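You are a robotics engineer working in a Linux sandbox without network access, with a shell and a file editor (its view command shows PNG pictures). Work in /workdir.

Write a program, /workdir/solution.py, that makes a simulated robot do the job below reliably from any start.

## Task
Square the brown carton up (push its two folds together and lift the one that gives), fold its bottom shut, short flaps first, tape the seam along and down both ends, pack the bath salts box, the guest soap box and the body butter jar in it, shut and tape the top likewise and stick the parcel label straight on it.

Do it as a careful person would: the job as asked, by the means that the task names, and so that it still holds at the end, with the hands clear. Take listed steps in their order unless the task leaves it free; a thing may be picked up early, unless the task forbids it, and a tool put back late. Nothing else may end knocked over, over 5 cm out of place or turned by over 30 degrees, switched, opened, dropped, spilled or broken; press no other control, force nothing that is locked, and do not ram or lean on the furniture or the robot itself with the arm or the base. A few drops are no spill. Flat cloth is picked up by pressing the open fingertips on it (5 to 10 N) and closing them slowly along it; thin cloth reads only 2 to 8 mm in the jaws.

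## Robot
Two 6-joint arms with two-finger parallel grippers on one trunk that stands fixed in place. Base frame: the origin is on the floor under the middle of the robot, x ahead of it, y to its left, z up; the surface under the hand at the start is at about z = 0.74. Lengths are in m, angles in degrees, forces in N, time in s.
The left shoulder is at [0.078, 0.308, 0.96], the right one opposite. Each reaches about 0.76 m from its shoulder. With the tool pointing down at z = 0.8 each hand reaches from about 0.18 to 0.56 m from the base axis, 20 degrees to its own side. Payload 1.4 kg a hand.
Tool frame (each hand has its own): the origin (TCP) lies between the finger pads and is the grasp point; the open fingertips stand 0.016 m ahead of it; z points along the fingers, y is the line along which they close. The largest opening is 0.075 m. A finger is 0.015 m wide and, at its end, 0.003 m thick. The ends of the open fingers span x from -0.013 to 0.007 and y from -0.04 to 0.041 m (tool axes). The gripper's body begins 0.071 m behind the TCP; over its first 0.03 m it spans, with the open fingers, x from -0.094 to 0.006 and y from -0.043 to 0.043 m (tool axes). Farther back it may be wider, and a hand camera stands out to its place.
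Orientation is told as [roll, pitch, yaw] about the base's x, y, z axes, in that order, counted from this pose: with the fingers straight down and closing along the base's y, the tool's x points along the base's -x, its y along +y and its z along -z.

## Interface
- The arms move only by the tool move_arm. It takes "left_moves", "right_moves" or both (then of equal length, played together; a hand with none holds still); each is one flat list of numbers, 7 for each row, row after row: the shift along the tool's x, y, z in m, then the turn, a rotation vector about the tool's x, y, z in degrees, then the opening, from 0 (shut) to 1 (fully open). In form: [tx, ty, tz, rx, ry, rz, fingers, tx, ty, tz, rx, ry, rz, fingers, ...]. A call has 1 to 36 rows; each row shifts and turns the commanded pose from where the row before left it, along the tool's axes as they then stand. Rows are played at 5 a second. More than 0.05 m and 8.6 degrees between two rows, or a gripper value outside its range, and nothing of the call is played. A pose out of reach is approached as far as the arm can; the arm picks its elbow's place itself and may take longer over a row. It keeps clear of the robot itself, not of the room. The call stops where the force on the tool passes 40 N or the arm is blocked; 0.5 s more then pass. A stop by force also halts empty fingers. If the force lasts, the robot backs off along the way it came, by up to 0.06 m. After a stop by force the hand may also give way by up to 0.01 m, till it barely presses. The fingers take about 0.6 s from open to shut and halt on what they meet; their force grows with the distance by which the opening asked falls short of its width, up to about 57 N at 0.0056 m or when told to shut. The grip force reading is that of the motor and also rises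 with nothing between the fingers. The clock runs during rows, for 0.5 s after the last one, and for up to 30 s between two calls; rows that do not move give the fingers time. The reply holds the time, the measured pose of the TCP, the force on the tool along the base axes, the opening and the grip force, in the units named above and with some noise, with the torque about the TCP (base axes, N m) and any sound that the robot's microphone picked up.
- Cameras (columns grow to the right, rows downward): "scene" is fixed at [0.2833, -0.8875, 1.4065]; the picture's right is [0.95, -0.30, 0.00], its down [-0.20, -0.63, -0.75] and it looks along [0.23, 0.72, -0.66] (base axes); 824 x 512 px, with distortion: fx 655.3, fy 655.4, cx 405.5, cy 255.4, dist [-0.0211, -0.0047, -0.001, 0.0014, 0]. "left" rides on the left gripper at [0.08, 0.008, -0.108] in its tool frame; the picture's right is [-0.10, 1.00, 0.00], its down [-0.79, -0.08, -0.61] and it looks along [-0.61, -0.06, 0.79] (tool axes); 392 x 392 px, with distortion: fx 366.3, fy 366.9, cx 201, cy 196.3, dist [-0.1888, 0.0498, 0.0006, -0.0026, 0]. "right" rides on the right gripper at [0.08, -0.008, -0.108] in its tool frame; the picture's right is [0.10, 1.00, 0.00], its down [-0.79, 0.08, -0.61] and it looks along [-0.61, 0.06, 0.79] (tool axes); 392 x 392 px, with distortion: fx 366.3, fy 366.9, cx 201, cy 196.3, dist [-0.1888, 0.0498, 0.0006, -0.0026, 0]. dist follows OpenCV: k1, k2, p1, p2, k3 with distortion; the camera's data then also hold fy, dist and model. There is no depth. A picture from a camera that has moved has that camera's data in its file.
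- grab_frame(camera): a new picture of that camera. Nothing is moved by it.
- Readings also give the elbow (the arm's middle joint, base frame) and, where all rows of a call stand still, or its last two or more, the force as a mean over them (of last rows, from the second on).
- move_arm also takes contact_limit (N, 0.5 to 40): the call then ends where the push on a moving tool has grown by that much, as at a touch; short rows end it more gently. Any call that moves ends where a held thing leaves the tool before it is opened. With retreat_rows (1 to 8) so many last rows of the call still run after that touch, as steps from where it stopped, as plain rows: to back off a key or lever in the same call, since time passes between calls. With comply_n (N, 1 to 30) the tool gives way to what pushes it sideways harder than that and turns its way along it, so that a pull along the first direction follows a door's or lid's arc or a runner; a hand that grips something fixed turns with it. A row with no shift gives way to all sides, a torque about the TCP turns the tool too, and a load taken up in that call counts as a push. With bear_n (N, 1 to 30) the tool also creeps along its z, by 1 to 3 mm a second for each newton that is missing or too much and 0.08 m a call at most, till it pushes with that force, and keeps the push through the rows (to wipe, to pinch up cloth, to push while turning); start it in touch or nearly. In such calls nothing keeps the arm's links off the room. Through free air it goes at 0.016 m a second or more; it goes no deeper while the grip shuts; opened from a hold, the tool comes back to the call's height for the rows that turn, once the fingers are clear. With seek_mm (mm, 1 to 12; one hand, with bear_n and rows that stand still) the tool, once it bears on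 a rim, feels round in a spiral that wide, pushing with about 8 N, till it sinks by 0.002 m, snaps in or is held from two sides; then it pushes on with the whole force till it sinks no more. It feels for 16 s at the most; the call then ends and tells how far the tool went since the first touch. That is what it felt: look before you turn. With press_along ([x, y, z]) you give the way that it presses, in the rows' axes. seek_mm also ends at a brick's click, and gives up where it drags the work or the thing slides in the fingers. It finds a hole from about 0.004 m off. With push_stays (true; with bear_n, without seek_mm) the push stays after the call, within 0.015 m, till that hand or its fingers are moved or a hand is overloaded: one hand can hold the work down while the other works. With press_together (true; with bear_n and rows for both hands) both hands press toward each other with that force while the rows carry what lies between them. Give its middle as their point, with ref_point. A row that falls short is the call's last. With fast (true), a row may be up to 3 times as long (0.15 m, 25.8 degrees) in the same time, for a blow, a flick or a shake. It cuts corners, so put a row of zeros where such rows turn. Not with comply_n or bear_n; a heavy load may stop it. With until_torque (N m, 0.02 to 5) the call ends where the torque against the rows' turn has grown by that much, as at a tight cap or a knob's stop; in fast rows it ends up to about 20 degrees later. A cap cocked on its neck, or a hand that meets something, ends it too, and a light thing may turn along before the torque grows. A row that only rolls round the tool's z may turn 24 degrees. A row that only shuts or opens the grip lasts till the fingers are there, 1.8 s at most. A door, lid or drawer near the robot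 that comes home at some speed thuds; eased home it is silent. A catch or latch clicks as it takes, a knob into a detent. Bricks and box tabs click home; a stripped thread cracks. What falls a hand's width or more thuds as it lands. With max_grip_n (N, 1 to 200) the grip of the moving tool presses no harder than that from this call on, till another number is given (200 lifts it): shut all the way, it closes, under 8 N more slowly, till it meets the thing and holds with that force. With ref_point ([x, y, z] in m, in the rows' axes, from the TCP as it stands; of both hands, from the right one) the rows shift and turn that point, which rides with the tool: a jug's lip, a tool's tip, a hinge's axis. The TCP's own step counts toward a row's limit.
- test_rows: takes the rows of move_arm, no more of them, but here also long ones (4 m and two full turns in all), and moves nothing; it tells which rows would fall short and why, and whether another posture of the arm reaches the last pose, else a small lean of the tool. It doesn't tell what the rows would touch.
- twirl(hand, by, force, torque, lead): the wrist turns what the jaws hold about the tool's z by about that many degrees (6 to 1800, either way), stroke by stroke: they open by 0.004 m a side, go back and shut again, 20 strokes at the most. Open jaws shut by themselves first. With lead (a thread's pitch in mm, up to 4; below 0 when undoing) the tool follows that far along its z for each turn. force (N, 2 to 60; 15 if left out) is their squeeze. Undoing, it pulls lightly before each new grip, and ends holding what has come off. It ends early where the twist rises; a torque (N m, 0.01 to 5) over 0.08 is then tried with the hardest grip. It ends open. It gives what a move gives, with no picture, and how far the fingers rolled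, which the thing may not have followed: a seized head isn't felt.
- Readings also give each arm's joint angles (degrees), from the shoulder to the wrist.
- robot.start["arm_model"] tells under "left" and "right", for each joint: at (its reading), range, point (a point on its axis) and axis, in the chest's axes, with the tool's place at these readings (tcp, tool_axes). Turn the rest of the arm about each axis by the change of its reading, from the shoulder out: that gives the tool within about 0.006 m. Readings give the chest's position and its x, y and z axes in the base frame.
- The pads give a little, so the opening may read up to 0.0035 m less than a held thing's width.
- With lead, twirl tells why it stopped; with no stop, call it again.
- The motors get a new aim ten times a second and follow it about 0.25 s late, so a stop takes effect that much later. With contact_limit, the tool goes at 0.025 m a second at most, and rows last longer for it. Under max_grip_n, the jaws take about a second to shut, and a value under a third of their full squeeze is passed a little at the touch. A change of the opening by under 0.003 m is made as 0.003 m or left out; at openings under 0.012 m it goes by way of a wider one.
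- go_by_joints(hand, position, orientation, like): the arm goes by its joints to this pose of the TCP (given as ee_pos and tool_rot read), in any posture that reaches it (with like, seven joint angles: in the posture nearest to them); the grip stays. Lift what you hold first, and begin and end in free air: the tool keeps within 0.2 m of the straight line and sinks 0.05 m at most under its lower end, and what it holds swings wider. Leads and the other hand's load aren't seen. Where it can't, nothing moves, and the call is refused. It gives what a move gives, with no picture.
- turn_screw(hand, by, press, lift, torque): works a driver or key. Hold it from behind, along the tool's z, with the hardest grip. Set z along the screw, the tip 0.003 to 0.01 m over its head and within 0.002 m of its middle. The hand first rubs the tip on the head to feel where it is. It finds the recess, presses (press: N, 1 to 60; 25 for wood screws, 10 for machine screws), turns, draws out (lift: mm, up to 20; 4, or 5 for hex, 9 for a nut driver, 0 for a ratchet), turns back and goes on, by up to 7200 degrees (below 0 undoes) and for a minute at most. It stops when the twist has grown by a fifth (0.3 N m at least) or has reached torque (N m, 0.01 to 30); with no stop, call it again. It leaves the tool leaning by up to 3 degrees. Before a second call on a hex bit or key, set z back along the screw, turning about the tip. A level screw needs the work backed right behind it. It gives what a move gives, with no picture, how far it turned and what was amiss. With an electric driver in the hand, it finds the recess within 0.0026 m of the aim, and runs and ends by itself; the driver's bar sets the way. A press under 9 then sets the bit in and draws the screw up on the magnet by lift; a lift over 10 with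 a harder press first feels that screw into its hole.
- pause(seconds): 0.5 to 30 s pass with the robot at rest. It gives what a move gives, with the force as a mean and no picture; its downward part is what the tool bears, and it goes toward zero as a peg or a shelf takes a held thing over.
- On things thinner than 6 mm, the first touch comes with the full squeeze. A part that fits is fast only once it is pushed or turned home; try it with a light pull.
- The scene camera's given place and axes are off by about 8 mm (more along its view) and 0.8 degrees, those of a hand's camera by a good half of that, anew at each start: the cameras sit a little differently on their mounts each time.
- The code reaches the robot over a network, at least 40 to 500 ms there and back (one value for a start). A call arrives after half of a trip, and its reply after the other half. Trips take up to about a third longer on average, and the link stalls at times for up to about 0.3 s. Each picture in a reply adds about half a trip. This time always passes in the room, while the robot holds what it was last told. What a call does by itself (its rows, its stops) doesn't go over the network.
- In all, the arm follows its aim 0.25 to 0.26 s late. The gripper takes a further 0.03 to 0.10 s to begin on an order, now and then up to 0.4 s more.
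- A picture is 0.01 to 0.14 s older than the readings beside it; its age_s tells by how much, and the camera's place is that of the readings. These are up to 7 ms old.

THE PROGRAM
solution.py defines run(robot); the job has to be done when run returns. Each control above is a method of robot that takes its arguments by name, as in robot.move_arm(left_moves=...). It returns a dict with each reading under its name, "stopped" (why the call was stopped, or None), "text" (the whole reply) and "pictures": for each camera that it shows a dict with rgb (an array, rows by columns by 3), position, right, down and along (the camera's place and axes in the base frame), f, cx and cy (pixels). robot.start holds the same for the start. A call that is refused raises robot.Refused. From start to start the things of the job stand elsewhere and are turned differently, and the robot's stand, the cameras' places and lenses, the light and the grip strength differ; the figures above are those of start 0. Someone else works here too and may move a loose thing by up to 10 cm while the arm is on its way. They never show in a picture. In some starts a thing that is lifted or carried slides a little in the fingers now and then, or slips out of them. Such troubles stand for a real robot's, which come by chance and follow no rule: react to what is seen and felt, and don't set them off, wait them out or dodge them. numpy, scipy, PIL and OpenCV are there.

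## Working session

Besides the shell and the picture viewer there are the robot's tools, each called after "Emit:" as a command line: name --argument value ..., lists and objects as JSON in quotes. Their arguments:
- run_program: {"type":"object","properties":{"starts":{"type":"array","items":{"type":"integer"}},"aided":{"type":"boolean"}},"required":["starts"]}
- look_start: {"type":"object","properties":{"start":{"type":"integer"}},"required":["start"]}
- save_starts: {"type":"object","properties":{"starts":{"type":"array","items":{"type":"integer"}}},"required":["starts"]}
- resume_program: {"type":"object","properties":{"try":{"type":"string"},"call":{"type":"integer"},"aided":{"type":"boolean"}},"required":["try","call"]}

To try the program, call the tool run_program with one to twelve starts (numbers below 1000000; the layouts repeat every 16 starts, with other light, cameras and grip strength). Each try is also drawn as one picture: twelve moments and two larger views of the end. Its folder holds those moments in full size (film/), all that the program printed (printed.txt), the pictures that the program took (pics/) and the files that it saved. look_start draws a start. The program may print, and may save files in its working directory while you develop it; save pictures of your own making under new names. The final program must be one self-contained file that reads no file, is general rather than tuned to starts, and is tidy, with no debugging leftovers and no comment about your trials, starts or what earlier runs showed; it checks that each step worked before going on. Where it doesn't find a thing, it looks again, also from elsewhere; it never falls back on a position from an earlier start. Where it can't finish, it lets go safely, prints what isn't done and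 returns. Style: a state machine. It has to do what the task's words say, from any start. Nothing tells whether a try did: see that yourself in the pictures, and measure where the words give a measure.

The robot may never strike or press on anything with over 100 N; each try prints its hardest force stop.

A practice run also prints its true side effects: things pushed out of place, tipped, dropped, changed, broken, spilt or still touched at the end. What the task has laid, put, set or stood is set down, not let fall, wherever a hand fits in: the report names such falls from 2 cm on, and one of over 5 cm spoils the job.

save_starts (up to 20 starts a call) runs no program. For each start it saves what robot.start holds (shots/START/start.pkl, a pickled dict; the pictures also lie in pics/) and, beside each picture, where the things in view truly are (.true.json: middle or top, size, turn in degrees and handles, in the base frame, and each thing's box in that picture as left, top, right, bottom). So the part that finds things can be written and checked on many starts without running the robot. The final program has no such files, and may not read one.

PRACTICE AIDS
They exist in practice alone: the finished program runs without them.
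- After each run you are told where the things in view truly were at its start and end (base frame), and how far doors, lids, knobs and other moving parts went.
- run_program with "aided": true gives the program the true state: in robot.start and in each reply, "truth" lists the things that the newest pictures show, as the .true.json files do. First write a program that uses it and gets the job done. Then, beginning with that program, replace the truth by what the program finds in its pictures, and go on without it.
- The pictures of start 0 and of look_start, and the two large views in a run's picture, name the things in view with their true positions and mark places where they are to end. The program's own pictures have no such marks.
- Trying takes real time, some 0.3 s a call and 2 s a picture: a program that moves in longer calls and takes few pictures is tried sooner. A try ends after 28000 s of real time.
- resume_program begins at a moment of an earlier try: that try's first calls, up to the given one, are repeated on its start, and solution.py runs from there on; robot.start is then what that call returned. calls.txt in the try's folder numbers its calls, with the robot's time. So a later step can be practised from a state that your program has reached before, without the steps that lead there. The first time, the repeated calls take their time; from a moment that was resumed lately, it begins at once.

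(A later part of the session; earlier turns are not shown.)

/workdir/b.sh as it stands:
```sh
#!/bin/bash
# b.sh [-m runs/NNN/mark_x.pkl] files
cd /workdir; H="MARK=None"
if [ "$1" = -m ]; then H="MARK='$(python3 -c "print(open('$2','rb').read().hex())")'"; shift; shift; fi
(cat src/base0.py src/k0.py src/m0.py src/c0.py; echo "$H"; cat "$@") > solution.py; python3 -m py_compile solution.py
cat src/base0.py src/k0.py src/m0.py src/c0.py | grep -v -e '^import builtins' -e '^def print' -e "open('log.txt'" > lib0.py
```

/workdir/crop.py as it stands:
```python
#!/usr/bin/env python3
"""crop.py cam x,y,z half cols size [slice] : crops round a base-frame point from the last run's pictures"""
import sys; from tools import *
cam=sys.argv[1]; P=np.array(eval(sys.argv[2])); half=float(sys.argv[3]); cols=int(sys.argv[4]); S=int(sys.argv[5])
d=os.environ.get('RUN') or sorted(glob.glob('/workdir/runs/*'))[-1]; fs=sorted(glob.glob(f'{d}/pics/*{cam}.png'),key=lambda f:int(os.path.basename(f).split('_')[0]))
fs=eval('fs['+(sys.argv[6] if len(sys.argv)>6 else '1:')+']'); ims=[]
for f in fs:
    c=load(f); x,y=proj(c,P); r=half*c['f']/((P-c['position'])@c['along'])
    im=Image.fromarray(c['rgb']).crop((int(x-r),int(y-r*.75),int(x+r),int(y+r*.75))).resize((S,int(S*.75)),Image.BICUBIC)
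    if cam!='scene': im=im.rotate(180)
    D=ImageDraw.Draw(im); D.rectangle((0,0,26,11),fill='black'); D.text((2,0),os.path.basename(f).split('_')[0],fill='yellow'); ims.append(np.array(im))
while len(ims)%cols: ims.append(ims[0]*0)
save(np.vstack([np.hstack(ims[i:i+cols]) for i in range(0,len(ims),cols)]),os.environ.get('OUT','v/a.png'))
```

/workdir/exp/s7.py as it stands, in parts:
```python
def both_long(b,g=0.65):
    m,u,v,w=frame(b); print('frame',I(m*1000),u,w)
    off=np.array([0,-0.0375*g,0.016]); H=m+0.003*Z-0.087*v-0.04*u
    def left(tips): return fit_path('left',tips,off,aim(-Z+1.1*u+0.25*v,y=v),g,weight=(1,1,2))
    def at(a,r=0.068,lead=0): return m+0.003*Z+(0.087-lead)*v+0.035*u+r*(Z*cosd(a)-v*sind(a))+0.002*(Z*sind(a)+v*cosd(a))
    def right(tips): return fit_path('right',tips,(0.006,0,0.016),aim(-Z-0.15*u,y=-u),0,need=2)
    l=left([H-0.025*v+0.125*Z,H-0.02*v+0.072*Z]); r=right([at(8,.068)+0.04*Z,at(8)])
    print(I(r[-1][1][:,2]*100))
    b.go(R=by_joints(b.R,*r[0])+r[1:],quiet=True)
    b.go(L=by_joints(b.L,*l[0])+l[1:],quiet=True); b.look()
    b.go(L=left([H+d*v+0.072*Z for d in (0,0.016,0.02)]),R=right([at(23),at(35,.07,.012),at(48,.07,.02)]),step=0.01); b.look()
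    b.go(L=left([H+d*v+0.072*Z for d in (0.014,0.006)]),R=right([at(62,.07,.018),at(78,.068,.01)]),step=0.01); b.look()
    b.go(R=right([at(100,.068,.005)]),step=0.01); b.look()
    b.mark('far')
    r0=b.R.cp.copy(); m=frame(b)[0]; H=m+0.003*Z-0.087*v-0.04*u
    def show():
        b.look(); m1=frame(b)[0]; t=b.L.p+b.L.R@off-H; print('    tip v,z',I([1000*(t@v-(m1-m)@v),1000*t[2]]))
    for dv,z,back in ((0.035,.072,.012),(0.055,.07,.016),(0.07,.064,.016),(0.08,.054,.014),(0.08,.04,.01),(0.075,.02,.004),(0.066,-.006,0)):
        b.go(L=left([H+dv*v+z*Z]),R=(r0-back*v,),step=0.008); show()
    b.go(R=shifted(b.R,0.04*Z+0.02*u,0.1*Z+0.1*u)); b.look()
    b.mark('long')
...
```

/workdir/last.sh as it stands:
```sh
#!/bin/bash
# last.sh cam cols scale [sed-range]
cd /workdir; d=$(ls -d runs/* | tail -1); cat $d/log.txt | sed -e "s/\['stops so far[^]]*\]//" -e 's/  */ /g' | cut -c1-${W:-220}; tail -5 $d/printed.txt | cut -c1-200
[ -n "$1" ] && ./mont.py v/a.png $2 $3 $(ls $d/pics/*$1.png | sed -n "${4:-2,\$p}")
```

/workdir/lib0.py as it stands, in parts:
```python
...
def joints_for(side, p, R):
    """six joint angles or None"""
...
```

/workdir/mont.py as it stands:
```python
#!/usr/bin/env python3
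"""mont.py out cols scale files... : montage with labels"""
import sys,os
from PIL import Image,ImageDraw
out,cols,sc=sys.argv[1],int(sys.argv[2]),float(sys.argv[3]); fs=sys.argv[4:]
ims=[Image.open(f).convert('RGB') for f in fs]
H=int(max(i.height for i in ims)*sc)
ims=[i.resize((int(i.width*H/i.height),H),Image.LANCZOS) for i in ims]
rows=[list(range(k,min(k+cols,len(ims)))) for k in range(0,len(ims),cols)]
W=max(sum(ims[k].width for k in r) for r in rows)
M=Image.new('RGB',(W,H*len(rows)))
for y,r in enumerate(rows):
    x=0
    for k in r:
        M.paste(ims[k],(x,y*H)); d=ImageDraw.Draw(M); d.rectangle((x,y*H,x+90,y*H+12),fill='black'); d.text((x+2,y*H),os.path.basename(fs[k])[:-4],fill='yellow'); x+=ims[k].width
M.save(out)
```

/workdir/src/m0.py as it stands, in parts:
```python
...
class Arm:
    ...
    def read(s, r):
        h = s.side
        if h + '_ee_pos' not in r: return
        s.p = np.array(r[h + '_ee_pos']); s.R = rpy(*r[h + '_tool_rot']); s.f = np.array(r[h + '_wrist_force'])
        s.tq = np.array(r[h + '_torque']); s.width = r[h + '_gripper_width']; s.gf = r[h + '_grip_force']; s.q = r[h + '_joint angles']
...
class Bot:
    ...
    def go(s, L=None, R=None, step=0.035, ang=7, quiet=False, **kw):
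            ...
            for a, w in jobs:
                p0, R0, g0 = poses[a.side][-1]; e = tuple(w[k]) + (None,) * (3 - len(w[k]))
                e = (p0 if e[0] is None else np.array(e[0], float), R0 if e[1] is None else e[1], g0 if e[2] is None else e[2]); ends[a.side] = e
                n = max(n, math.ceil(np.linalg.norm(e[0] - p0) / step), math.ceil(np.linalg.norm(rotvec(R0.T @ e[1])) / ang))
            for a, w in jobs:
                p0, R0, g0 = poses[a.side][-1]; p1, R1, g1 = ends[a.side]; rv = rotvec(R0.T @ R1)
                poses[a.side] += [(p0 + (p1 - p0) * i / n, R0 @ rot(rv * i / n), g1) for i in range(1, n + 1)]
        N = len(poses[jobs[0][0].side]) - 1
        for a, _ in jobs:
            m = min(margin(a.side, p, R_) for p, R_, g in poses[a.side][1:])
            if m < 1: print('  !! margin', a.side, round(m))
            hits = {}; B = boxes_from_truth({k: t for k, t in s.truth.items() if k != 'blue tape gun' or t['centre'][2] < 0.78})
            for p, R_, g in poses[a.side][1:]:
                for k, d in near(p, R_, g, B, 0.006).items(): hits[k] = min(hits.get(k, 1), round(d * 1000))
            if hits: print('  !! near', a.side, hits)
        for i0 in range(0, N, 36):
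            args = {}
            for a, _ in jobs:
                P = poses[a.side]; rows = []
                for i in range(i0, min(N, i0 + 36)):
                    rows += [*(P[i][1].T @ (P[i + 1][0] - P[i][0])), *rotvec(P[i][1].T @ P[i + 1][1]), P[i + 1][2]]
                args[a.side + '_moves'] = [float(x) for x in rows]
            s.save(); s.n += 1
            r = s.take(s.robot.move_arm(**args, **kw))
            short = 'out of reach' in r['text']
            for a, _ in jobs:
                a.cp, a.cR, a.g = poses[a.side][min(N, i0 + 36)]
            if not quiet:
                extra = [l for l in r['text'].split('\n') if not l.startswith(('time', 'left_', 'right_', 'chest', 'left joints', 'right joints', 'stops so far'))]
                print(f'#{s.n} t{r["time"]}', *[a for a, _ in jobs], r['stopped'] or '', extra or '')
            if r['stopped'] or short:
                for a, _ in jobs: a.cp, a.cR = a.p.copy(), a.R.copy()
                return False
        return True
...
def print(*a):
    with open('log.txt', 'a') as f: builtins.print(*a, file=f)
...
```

View /workdir/v/a.png

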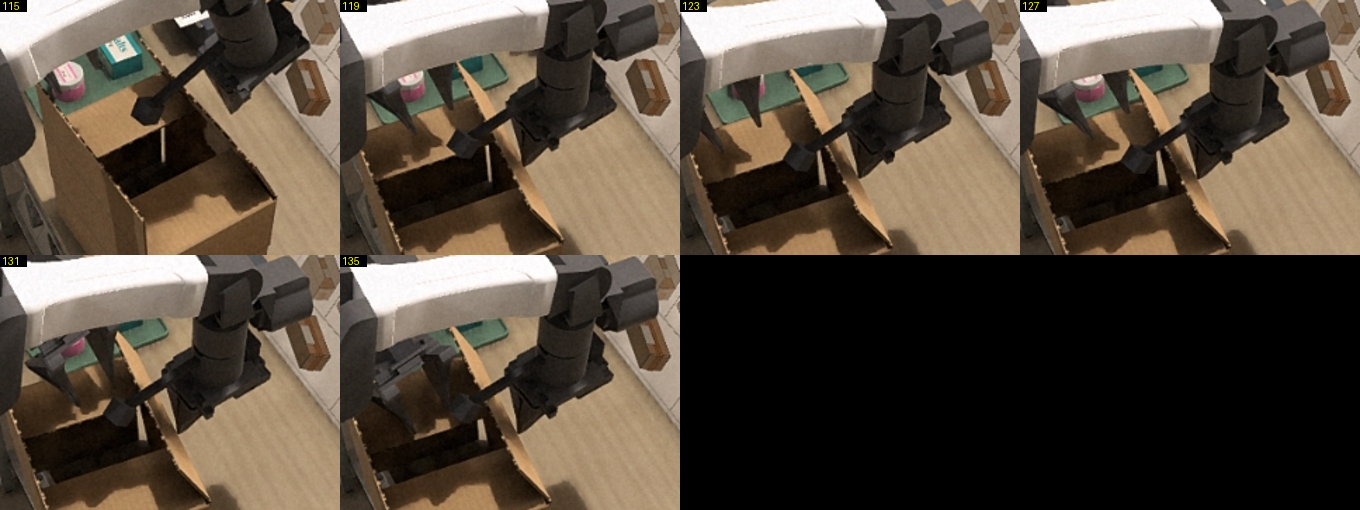

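```bash
cd /workdir && python3 - <<'E'
s=open('/workdir/src/m0.py').read()
s=s.replace("""            if not quiet:
                extra""","""            for a, _ in jobs:
                import json
                Q = [joints_for(a.side, p, R_).round(2).tolist() for p, R_, g in poses[a.side][i0:min(N, i0 + 36) + 1]]
                open('lag.txt', 'a').write(json.dumps([s.n, a.side, Q, joints_for(a.side, a.p, a.R).round(2).tolist(), list(a.q), a.f.tolist()]) + '\\n')
            if not quiet:
                extra""")
open('/workdir/src/m0.py','w').write(s)
s=open('/workdir/exp/s7.py').read()
s=s.replace("H-0.02*v+0.072*Z","H-0.02*v+0.058*Z").replace("H+d*v+0.072*Z","H+d*v+0.06*Z").replace("(0.035,.072,.012),(0.055,.07,.016),(0.07,.064,.016),(0.08,.054,.014),(0.08,.04,.01)","(0.035,.062,.012),(0.055,.06,.016),(0.07,.056,.016),(0.08,.048,.014),(0.08,.036,.01)")
open('/workdir/exp/s7.py','w').write(s)
E
./b.sh -m runs/046_start5/mark_rest.pkl exp/fold.py exp/s7.py && ./dry.py
```

```text
(no output)
```

Emit:
resume_program --try "046_start5" --call 85 --aided true

```text
start 5: the program ran to its end; ended at 131 s after 26 calls; force stops 0; side effects: pc carton left bottom is still touched; picture: runs/050_start5/film.png
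truly, at the start (base frame, m): brown carton middle [0.511, -0.173, 0.742], turned -94.0 degrees; bath salts box middle [0.54, 0.1, 0.763], turned -90.0 degrees; brown carton inside top [0.466, -0.17, 0.828], turned -94.0 degrees; guest soap box middle [0.445, 0.142, 0.759], turned -90.0 degrees; body butter jar middle [0.445, 0.045, 0.764], turned -90.0 degrees; parcel label middle [0.684, 0.07, 0.815], turned -90.0 degrees; brown carton left bottom flap middle [0.424, -0.132, 0.749], turned to 0.0 degrees (shut 90.0, open 0.0); brown carton front bottom flap middle [0.417, -0.166, 0.742], turned to 0.0 degrees (shut 90.0, open 0.0); brown carton back bottom flap middle [0.406, -0.336, 0.752], turned to 0.0 degrees (shut 90.0, open 0.0); brown carton left wall middle [0.513, -0.138, 0.749], turned to 2.0 degrees (shut 90.0, open 0.0); brown carton right bottom flap middle [0.408, -0.371, 0.745], turned to -0.0 degrees (shut 90.0, open 0.0); brown carton back wall middle [0.5, -0.342, 0.752], turned to 178.0 degrees (shut 90.0, open 0.0); brown carton right wall middle [0.497, -0.377, 0.745], turned to 2.0 degrees (shut 90.0, open 0.0); brown carton left top flap middle [0.603, -0.144, 0.749], turned to 0.0 degrees (shut 90.0, open 0.0); brown carton front top flap middle [0.605, -0.179, 0.742], turned to 0.0 degrees (shut 90.0, open 0.0); toiletries tray middle [0.49, 0.1, 0.745], turned -90.0 degrees
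truly, at the end (base frame, m): brown carton middle [0.284, -0.266, 0.871], turned -93.0 degrees; brown carton inside top [0.369, -0.271, 0.918], turned -93.0 degrees; brown carton left bottom flap middle [0.374, -0.19, 0.91], turned to 105.1 degrees (shut 90.0, open 0.0); brown carton left wall middle [0.377, -0.148, 0.874], turned to 90.4 degrees (shut 90.0, open 0.0); brown carton back bottom flap middle [0.437, -0.273, 0.966], turned to 23.5 degrees (shut 90.0, open 0.0); brown carton back wall middle [0.457, -0.274, 0.877], turned to 89.6 degrees (shut 90.0, open 0.0); brown carton front bottom flap middle [0.28, -0.266, 0.965], turned to -1.4 degrees (shut 90.0, open 0.0); brown carton right bottom flap middle [0.364, -0.349, 0.926], turned to 82.8 degrees (shut 90.0, open 0.0); brown carton left top flap middle [0.38, -0.148, 0.784], turned to -0.6 degrees (shut 90.0, open 0.0); brown carton back top flap middle [0.461, -0.274, 0.783], turned to -1.6 degrees (shut 90.0, open 0.0); brown carton front top flap middle [0.288, -0.266, 0.777], turned to 1.4 degrees (shut 90.0, open 0.0); brown carton right wall middle [0.364, -0.392, 0.874], turned to 90.4 degrees (shut 90.0, open 0.0); brown carton right top flap middle [0.367, -0.392, 0.784], turned to -0.2 degrees (shut 90.0, open 0.0); blue tape gun middle [0.541, -0.57, 0.769], turned 0.0 degrees; toiletries tray middle [0.49, 0.1, 0.745], turned -90.0 degrees; carton leaflet middle [0.82, -0.24, 0.873], turned -90.0 degrees
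truly, parts that move: brown carton left bottom flap turns from 90 (shut) to 0 (open) degrees: 0 at the start, 0 to 105.4 on the way, 105.1 at the end; brown carton front bottom flap turns from 90 (shut) to 0 (open) degrees: 0 at the start, -1.5 to 0 on the way, -1.4 at the end; brown carton back bottom flap turns from 90 (shut) to 0 (open) degrees: 0 at the start, 0 to 24.4 on the way, 23.5 at the end; brown carton left wall turns from 90 (shut) to 0 (open) degrees: 2 at the start, 2 to 90.4 on the way, 90.4 at the end; brown carton right bottom flap turns from 90 (shut) to 0 (open) degrees: -0 at the start, -0 to 84.5 on the way, 82.8 at the end; brown carton back wall turns from 90 (shut) to 0 (open) degrees: 178 at the start, 89.6 to 178 on the way, 89.6 at the end; brown carton right wall turns from 90 (shut) to 0 (open) degrees: 2 at the start, 2 to 90.4 on the way, 90.4 at the end; brown carton left top flap turns from 90 (shut) to 0 (open) degrees: 0 at the start, -0.6 to 1.5 on the way, -0.6 at the end
```

```bash
cd /workdir && ./last.sh; ./crop.py scene 0.46,-0.25,0.96 0.2 4 340 -8:
```

```text
 carton (356,-269,876) -84.0 90 bbf=24 bw=90 fbf=-1 ftf=1 lbf=84 ltf=1 lw=90 rbf=84 rw=90
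frame (441,-261,926) [ 0.1045 -0.9945 0. ] [0.9951 0.0993 0. ]
(29,15,-94)
 carton (356,-269,876) -84.0 90 bbf=24 bw=90 fbf=-1 ftf=1 lbf=84 ltf=1 lw=90 rbf=84 rw=90
#90 t117.1 L p(391,-215,1013) e(1,-4,10) eR(-1,-1,0) f(-7,10,-5) w49 R p(470,-296,992) e(6,0,-2) eR(0,-1,0) f(11,0,4) w0 
 carton (313,-267,872) -86.0 89 bbf=24 bw=90 fbf=-1 ftf=1 lbf=84 ltf=1 lw=90 rbf=84 rw=90
#92 t118.6 L p(374,-215,1003) e(-1,-2,0) eR(0,0,-1) f(8,-10,3) w49 R p(465,-298,963) e(4,-2,1) eR(0,-1,0) f(-7,2,-2) w0 
 carton (296,-264,872) -93.0 88 bbf=24 bw=90 fbf=-1 ftf=1 lbf=84 lw=90 rbf=84 rw=90
#94 t119.9 R p(466,-297,942) e(1,-1,7) eR(0,-1,0) f(6,-1,17) w0 
 carton (287,-263,872) -94.0 88 bbf=24 btf=-1 bw=90 fbf=-1 ftf=1 lbf=84 lw=90 rbf=84 rw=90
MARK far 95
#96 t121.7 L p(335,-220,1002) e(-1,-1,1) eR(0,0,-1) f(7,-9,2) w49 R p(460,-297,942) e(7,0,6) eR(0,-2,0) f(7,0,17) w0 
 carton (282,-262,871) -94.0 88 bbf=24 btf=-5 bw=90 fbf=-2 ftf=1 lbf=84 ltf=1 lw=90 rbf=84 rw=90
 tip v,z (39,63)
#98 t123.0 L p(357,-220,1009) e(2,-4,11) eR(-1,-1,0) f(-7,9,-4) w49 R p(458,-297,942) e(9,0,6) eR(0,-3,0) f(6,0,16) w0 
 carton (282,-261,871) -94.0 89 bbf=24 btf=-6 bw=90 fbf=-2 ftf=1 lbf=84 ltf=2 lw=90 rbf=84 rw=90
 tip v,z (61,71)
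#100 t124.1 L p(372,-219,1004) e(1,-4,9) eR(-1,-1,0) f(-7,9,-4) w49 R p(458,-297,942) e(9,0,6) eR(0,-3,0) f(6,0,15) w0 
 carton (282,-261,871) -94.0 89 bbf=24 btf=-6 bw=90 fbf=-2 ftf=1 lbf=84 ltf=2 lw=90 rbf=84 rw=90
 tip v,z (76,65)
#102 t125.1 L p(380,-215,996) e(0,-2,9) eR(-1,-1,0) f(-2,3,0) w49 R p(459,-297,941) e(8,0,6) eR(0,-3,0) f(-3,0,12) w0 
 carton (282,-261,872) -94.0 89 bbf=24 btf=-6 bw=90 fbf=-2 ftf=1 lbf=84 ltf=2 lw=90 rbf=84 rw=90
 tip v,z (84,57)
#104 t126.2 L p(379,-214,977) e(-2,0,2) eR(0,0,0) f(2,-5,2) w49 R p(459,-296,942) e(4,0,6) eR(0,-2,0) f(-4,0,10) w0 
 carton (282,-261,872) -94.0 89 bbf=24 btf=-6 bw=90 fbf=-2 ftf=1 lbf=84 ltf=2 lw=90 rbf=84 rw=90
 tip v,z (83,38)
#106 t127.5 L p(376,-216,962) e(1,-2,3) eR(0,0,-1) f(7,-9,2) w49 R p(460,-296,942) e(-1,0,6) eR(0,-1,0) f(-6,0,10) w0 
 carton (282,-263,872) -94.0 89 bbf=24 btf=-6 bw=90 fbf=-2 ftf=1 lbf=89 ltf=1 lw=90 rbf=83 rw=90
 tip v,z (80,23)
#108 t129.0 L p(367,-220,938) e(1,-5,6) eR(-1,-1,-1) f(6,-8,2) w49 R p(461,-296,942) e(-4,0,6) eR(0,0,0) f(-6,0,9) w0 
 carton (282,-263,872) -94.0 89 bbf=24 btf=-6 bw=90 fbf=-2 ftf=1 lbf=105 ltf=1 lw=90 rbf=83 rw=90
 tip v,z (71,0)
#110 t130.7 R p(473,-395,1032) e(2,-1,-3) eR(0,0,0) f(0,0,-3) w0 
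 carton (284,-266,871) -93.0 88 bbf=24 btf=-2 bw=90 fbf=-1 ftf=1 lbf=105 ltf=-1 lw=90 rbf=83 rw=90
MARK long 111
```

View /workdir/v/a.png

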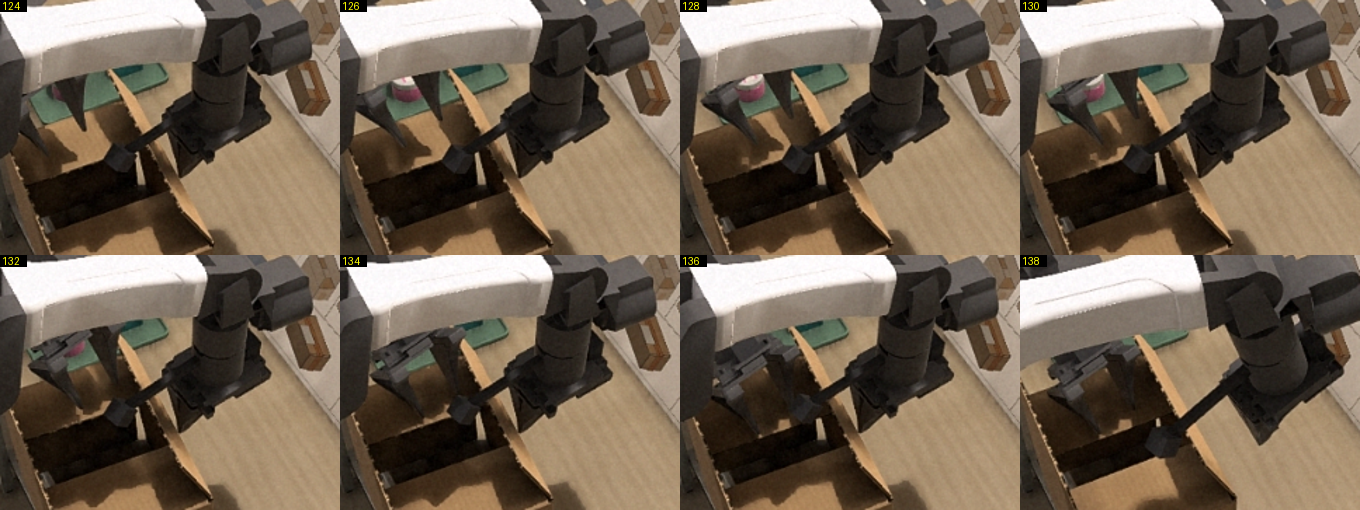

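```bash
cd /workdir && ./crop.py scene 0.38,-0.2,1.0 0.16 3 440 1:4; cat runs/050_start5/lag.txt | head -2 | cut -c1-2000 | python3 -c "
import sys,json
for l in open('/workdir/runs/050_start5/lag.txt').readlines()[:4]:
    n,s,Q,q,qr,f=json.loads(l); print(n,s,len(Q),Q[0],Q[-1],q,qr)"
```

```text
87 right 19 [0.77, -11.6, 122.71, 19.01, 85.99, -93.37] [-1.42, 46.38, 30.71, 86.01, 80.96, -4.9] [-1.44, 45.72, 31.94, 84.9, 81.07, -5.42] [-1.4, 45.7, 0.0, 32.0, 84.8, 81.1, -5.4]
88 left 9 [43.99, 35.9, 48.7, 53.7, 69.85, -28.91] [59.37, 40.37, 56.04, 35.75, 81.18, -16.48] [55.57, 42.95, 36.96, 53.38, 77.72, -20.11] [55.6, 43.1, 0.0, 36.7, 53.6, 77.8, -20.1]
90 left 14 [55.57, 42.95, 36.96, 53.38, 77.72, -20.11] [55.31, 47.21, 43.6, 41.86, 78.18, -19.26] [55.45, 47.15, 42.45, 41.34, 78.27, -19.27] [55.4, 47.2, 0.0, 42.3, 41.5, 78.3, -19.3]
90 right 14 [-1.42, 46.38, 30.71, 86.01, 80.96, -4.9] [-2.09, 37.54, 50.73, 86.01, 81.44, -7.21] [-2.18, 37.66, 50.88, 84.58, 81.29, -7.1] [-2.2, 37.6, 0.0, 50.9, 84.6, 81.3, -7.1]
```

View /workdir/v/a.png

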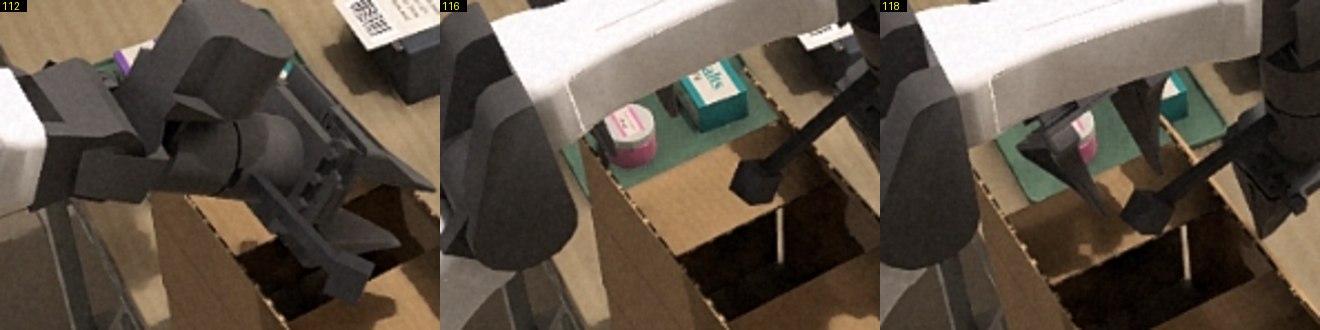

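```bash
cd /workdir && grep -n -A3 "^88\|^ *88" runs/050_start5/calls.txt | cut -c1-400 | head; python3 - <<'E'
s=open('/workdir/src/m0.py').read()
s=s.replace("            if not quiet:\n                extra","            if not quiet or r['stopped'] or short:\n                extra")
s=s.replace("r['stopped'] or '', extra or '')","' | '.join(extra)[:260])")
open('/workdir/src/m0.py','w').write(s)
E
./b.sh -m runs/050_start5/mark_87.pkl exp/fold.py exp/s7.py; sed -i 's/^    b.go(R=by_joints(b.R,\*r\[0\])+r\[1:\],quiet=True)/    pass/; s/^    b.go(L=left(\[H+d\*v+0.06\*Z for d in (0,0.016/    return\n&/' solution.py; tail -32 solution.py | head -20
```

```text
88:88 113.8 s move_arm
89-89 113.9 s grab_frame
90-90 117.1 s move_arm
91-91 117.2 s grab_frame
    pass; b.look()
    b.mark('ready')
    def do(A,**k):
        L,R=[path(s,[at(s,a) for a in A]) for s in (-1,1)]; b.go(L=L,R=R,step=0.01,**k); b.look(); return L,R
    for A in ((0,15),(30,),(45,60),(75,90)): L,R=do(A)
    b.mark('long')
    do((70,50,30),quiet=True)
def both_long(b,g=0.65):
    m,u,v,w=frame(b); print('frame',I(m*1000),u,w)
    off=np.array([0,-0.0375*g,0.016]); H=m+0.003*Z-0.087*v-0.04*u
    def left(tips): return fit_path('left',tips,off,aim(-Z+1.1*u+0.25*v,y=v),g,weight=(1,1,2))
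    def at(a,r=0.068,lead=0): return m+0.003*Z+(0.087-lead)*v+0.035*u+r*(Z*cosd(a)-v*sind(a))+0.002*(Z*sind(a)+v*cosd(a))
    def right(tips): return fit_path('right',tips,(0.006,0,0.016),aim(-Z-0.15*u,y=-u),0,need=2)
    l=left([H-0.025*v+0.125*Z,H-0.02*v+0.058*Z]); r=right([at(8,.068)+0.04*Z,at(8)])
    print(I(r[-1][1][:,2]*100))
    pass
    b.go(L=by_joints(b.L,*l[0])+l[1:],quiet=True); b.look()
    return
    b.go(L=left([H+d*v+0.06*Z for d in (0,0.016,0.02)]),R=right([at(23),at(35,.07,.012),at(48,.07,.02)]),step=0.01); b.look()
    b.go(L=left([H+d*v+0.06*Z for d in (0.014,0.006)]),R=right([at(62,.07,.018),at(78,.068,.01)]),step=0.01); b.look()
```

Emit:
resume_program --try "050_start5" --call 87 --aided true

```text
start 5: the program ran to its end; ended at 114 s after 3 calls; force stops 0; side effects: none; picture: runs/051_start5/film.png
truly, at the start (base frame, m): brown carton middle [0.511, -0.173, 0.742], turned -94.0 degrees; bath salts box middle [0.54, 0.1, 0.763], turned -90.0 degrees; brown carton inside top [0.466, -0.17, 0.828], turned -94.0 degrees; guest soap box middle [0.445, 0.142, 0.759], turned -90.0 degrees; body butter jar middle [0.445, 0.045, 0.764], turned -90.0 degrees; parcel label middle [0.684, 0.07, 0.815], turned -90.0 degrees; brown carton left bottom flap middle [0.424, -0.132, 0.749], turned to 0.0 degrees (shut 90.0, open 0.0); brown carton front bottom flap middle [0.417, -0.166, 0.742], turned to 0.0 degrees (shut 90.0, open 0.0); brown carton back bottom flap middle [0.406, -0.336, 0.752], turned to 0.0 degrees (shut 90.0, open 0.0); brown carton left wall middle [0.513, -0.138, 0.749], turned to 2.0 degrees (shut 90.0, open 0.0); brown carton right bottom flap middle [0.408, -0.371, 0.745], turned to -0.0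 degrees (shut 90.0, open 0.0); brown carton back wall middle [0.5, -0.342, 0.752], turned to 178.0 degrees (shut 90.0, open 0.0); brown carton right wall middle [0.497, -0.377, 0.745], turned to 2.0 degrees (shut 90.0, open 0.0); brown carton left top flap middle [0.603, -0.144, 0.749], turned to 0.0 degrees (shut 90.0, open 0.0); brown carton front top flap middle [0.605, -0.179, 0.742], turned to 0.0 degrees (shut 90.0, open 0.0); toiletries tray middle [0.49, 0.1, 0.745], turned -90.0 degrees
truly, at the end (base frame, m): brown carton middle [0.356, -0.269, 0.876], turned -84.0 degrees; bath salts box middle [0.54, 0.1, 0.763], turned -90.0 degrees; brown carton inside top [0.442, -0.259, 0.921], turned -84.0 degrees; body butter jar middle [0.446, 0.051, 0.764], turned -90.0 degrees; parcel label middle [0.684, 0.07, 0.815], turned -90.0 degrees; brown carton back bottom flap middle [0.511, -0.253, 0.966], turned to 24.4 degrees (shut 90.0, open 0.0); brown carton front bottom flap middle [0.355, -0.269, 0.97], turned to -1.4 degrees (shut 90.0, open 0.0); brown carton right bottom flap middle [0.451, -0.338, 0.927], turned to 84.5 degrees (shut 90.0, open 0.0); brown carton left bottom flap middle [0.434, -0.181, 0.928], turned to 83.6 degrees (shut 90.0, open 0.0); brown carton back wall middle [0.529, -0.251, 0.876], turned to 90.3 degrees (shut 90.0, open 0.0); brown carton right wall middle [0.456, -0.381, 0.876], turned to 89.7 degrees (shut 90.0, open 0.0); brown carton left wall middle [0.43, -0.139, 0.876], turned to 89.7 degrees (shut 90.0, open 0.0); brown carton back top flap middle [0.529, -0.251, 0.783], turned to -0.2 degrees (shut 90.0, open 0.0); brown carton right top flap middle [0.455, -0.381, 0.787], turned to -0.4 degrees (shut 90.0, open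 0.0); brown carton left top flap middle [0.43, -0.139, 0.787], turned to 0.7 degrees (shut 90.0, open 0.0); brown carton front top flap middle [0.357, -0.268, 0.783], turned to 1.4 degrees (shut 90.0, open 0.0)
truly, parts that move: brown carton left bottom flap turns from 90 (shut) to 0 (open) degrees: 0 at the start, 0 to 83.6 on the way, 83.6 at the end; brown carton front bottom flap turns from 90 (shut) to 0 (open) degrees: 0 at the start, -1.4 to 0 on the way, -1.4 at the end; brown carton back bottom flap turns from 90 (shut) to 0 (open) degrees: 0 at the start, 0 to 24.4 on the way, 24.4 at the end; brown carton left wall turns from 90 (shut) to 0 (open) degrees: 2 at the start, 2 to 89.7 on the way, 89.7 at the end; brown carton right bottom flap turns from 90 (shut) to 0 (open) degrees: -0 at the start, -0 to 84.5 on the way, 84.5 at the end; brown carton back wall turns from 90 (shut) to 0 (open) degrees: 178 at the start, 90.3 to 178 on the way, 90.3 at the end; brown carton right wall turns from 90 (shut) to 0 (open) degrees: 2 at the start, 2 to 89.7 on the way, 89.7 at the end; brown carton left top flap turns from 90 (shut) to 0 (open) degrees: 0 at the start, 0 to 0.7 on the way, 0.7 at the end
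```

```bash
cd /workdir && W=400 ./last.sh
```

```text
 carton (356,-269,876) -84.0 90 bbf=24 bw=90 fbf=-1 ftf=1 lbf=84 ltf=1 lw=90 rbf=84 rw=90
frame (441,-261,926) [ 0.1045 -0.9945 0. ] [0.9951 0.0993 0. ]
(29,15,-94)
#89 t113.9 L p(372,-188,1062) e(22,28,62) eR(0,0,-1) f(6,-9,5) w49 left hand out of reach, approached as far as the arm can: row 6 (row 6: the arm would meet the other arm; short by 0.008 m and 0.0 degrees) | stopped in row 6 (left hand): the arm was blocked (arm near the other arm); the commanded pose is now the measured one
 carton (356,-269,876) -84.0 90 bbf=24 bw=90 fbf=-1 ftf=1 lbf=84 ltf=1 lw=90 rbf=84 rw=90
```

```bash
cd /workdir; ls; ls runs | tail -5; wc -l src/*.py exp/*.py
```

```text
__pycache__
b.sh
crop.py
dry.py
exp
last.sh
lib0.py
mont.py
pics
runs
shots
solution.py
src
start0
tools.py
v
047_start5
048_start5
049_start5
050_start5
051_start5
   13 src/base0.py
   63 src/c0.py
   40 src/k0.py
  136 src/m0.py
   38 exp/br.py
   27 exp/br2.py
   17 exp/cr.py
   21 exp/e1.py
    8 exp/e2.py
    9 exp/e3.py
    2 exp/e4.py
   20 exp/f1.py
   27 exp/flip.py
   47 exp/fold.py
   12 exp/g1.py
   11 exp/g2.py
   18 exp/g3.py
   12 exp/g4.py
   18 exp/gun.py
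   15 exp/ik1.py
   18 exp/ik2.py
   16 exp/lay.py
   24 exp/s1.py
   26 exp/s2.py
   27 exp/s3.py
   23 exp/s4.py
   17 exp/s5.py
   13 exp/s6.py
   24 exp/s7.py
   33 exp/sq.py
   18 exp/t1.py
   27 exp/t2.py
   16 exp/t3.py
   11 exp/t4.py
    3 exp/t5.py
    3 exp/t6.py
   12 exp/turn.py
  865 total
```

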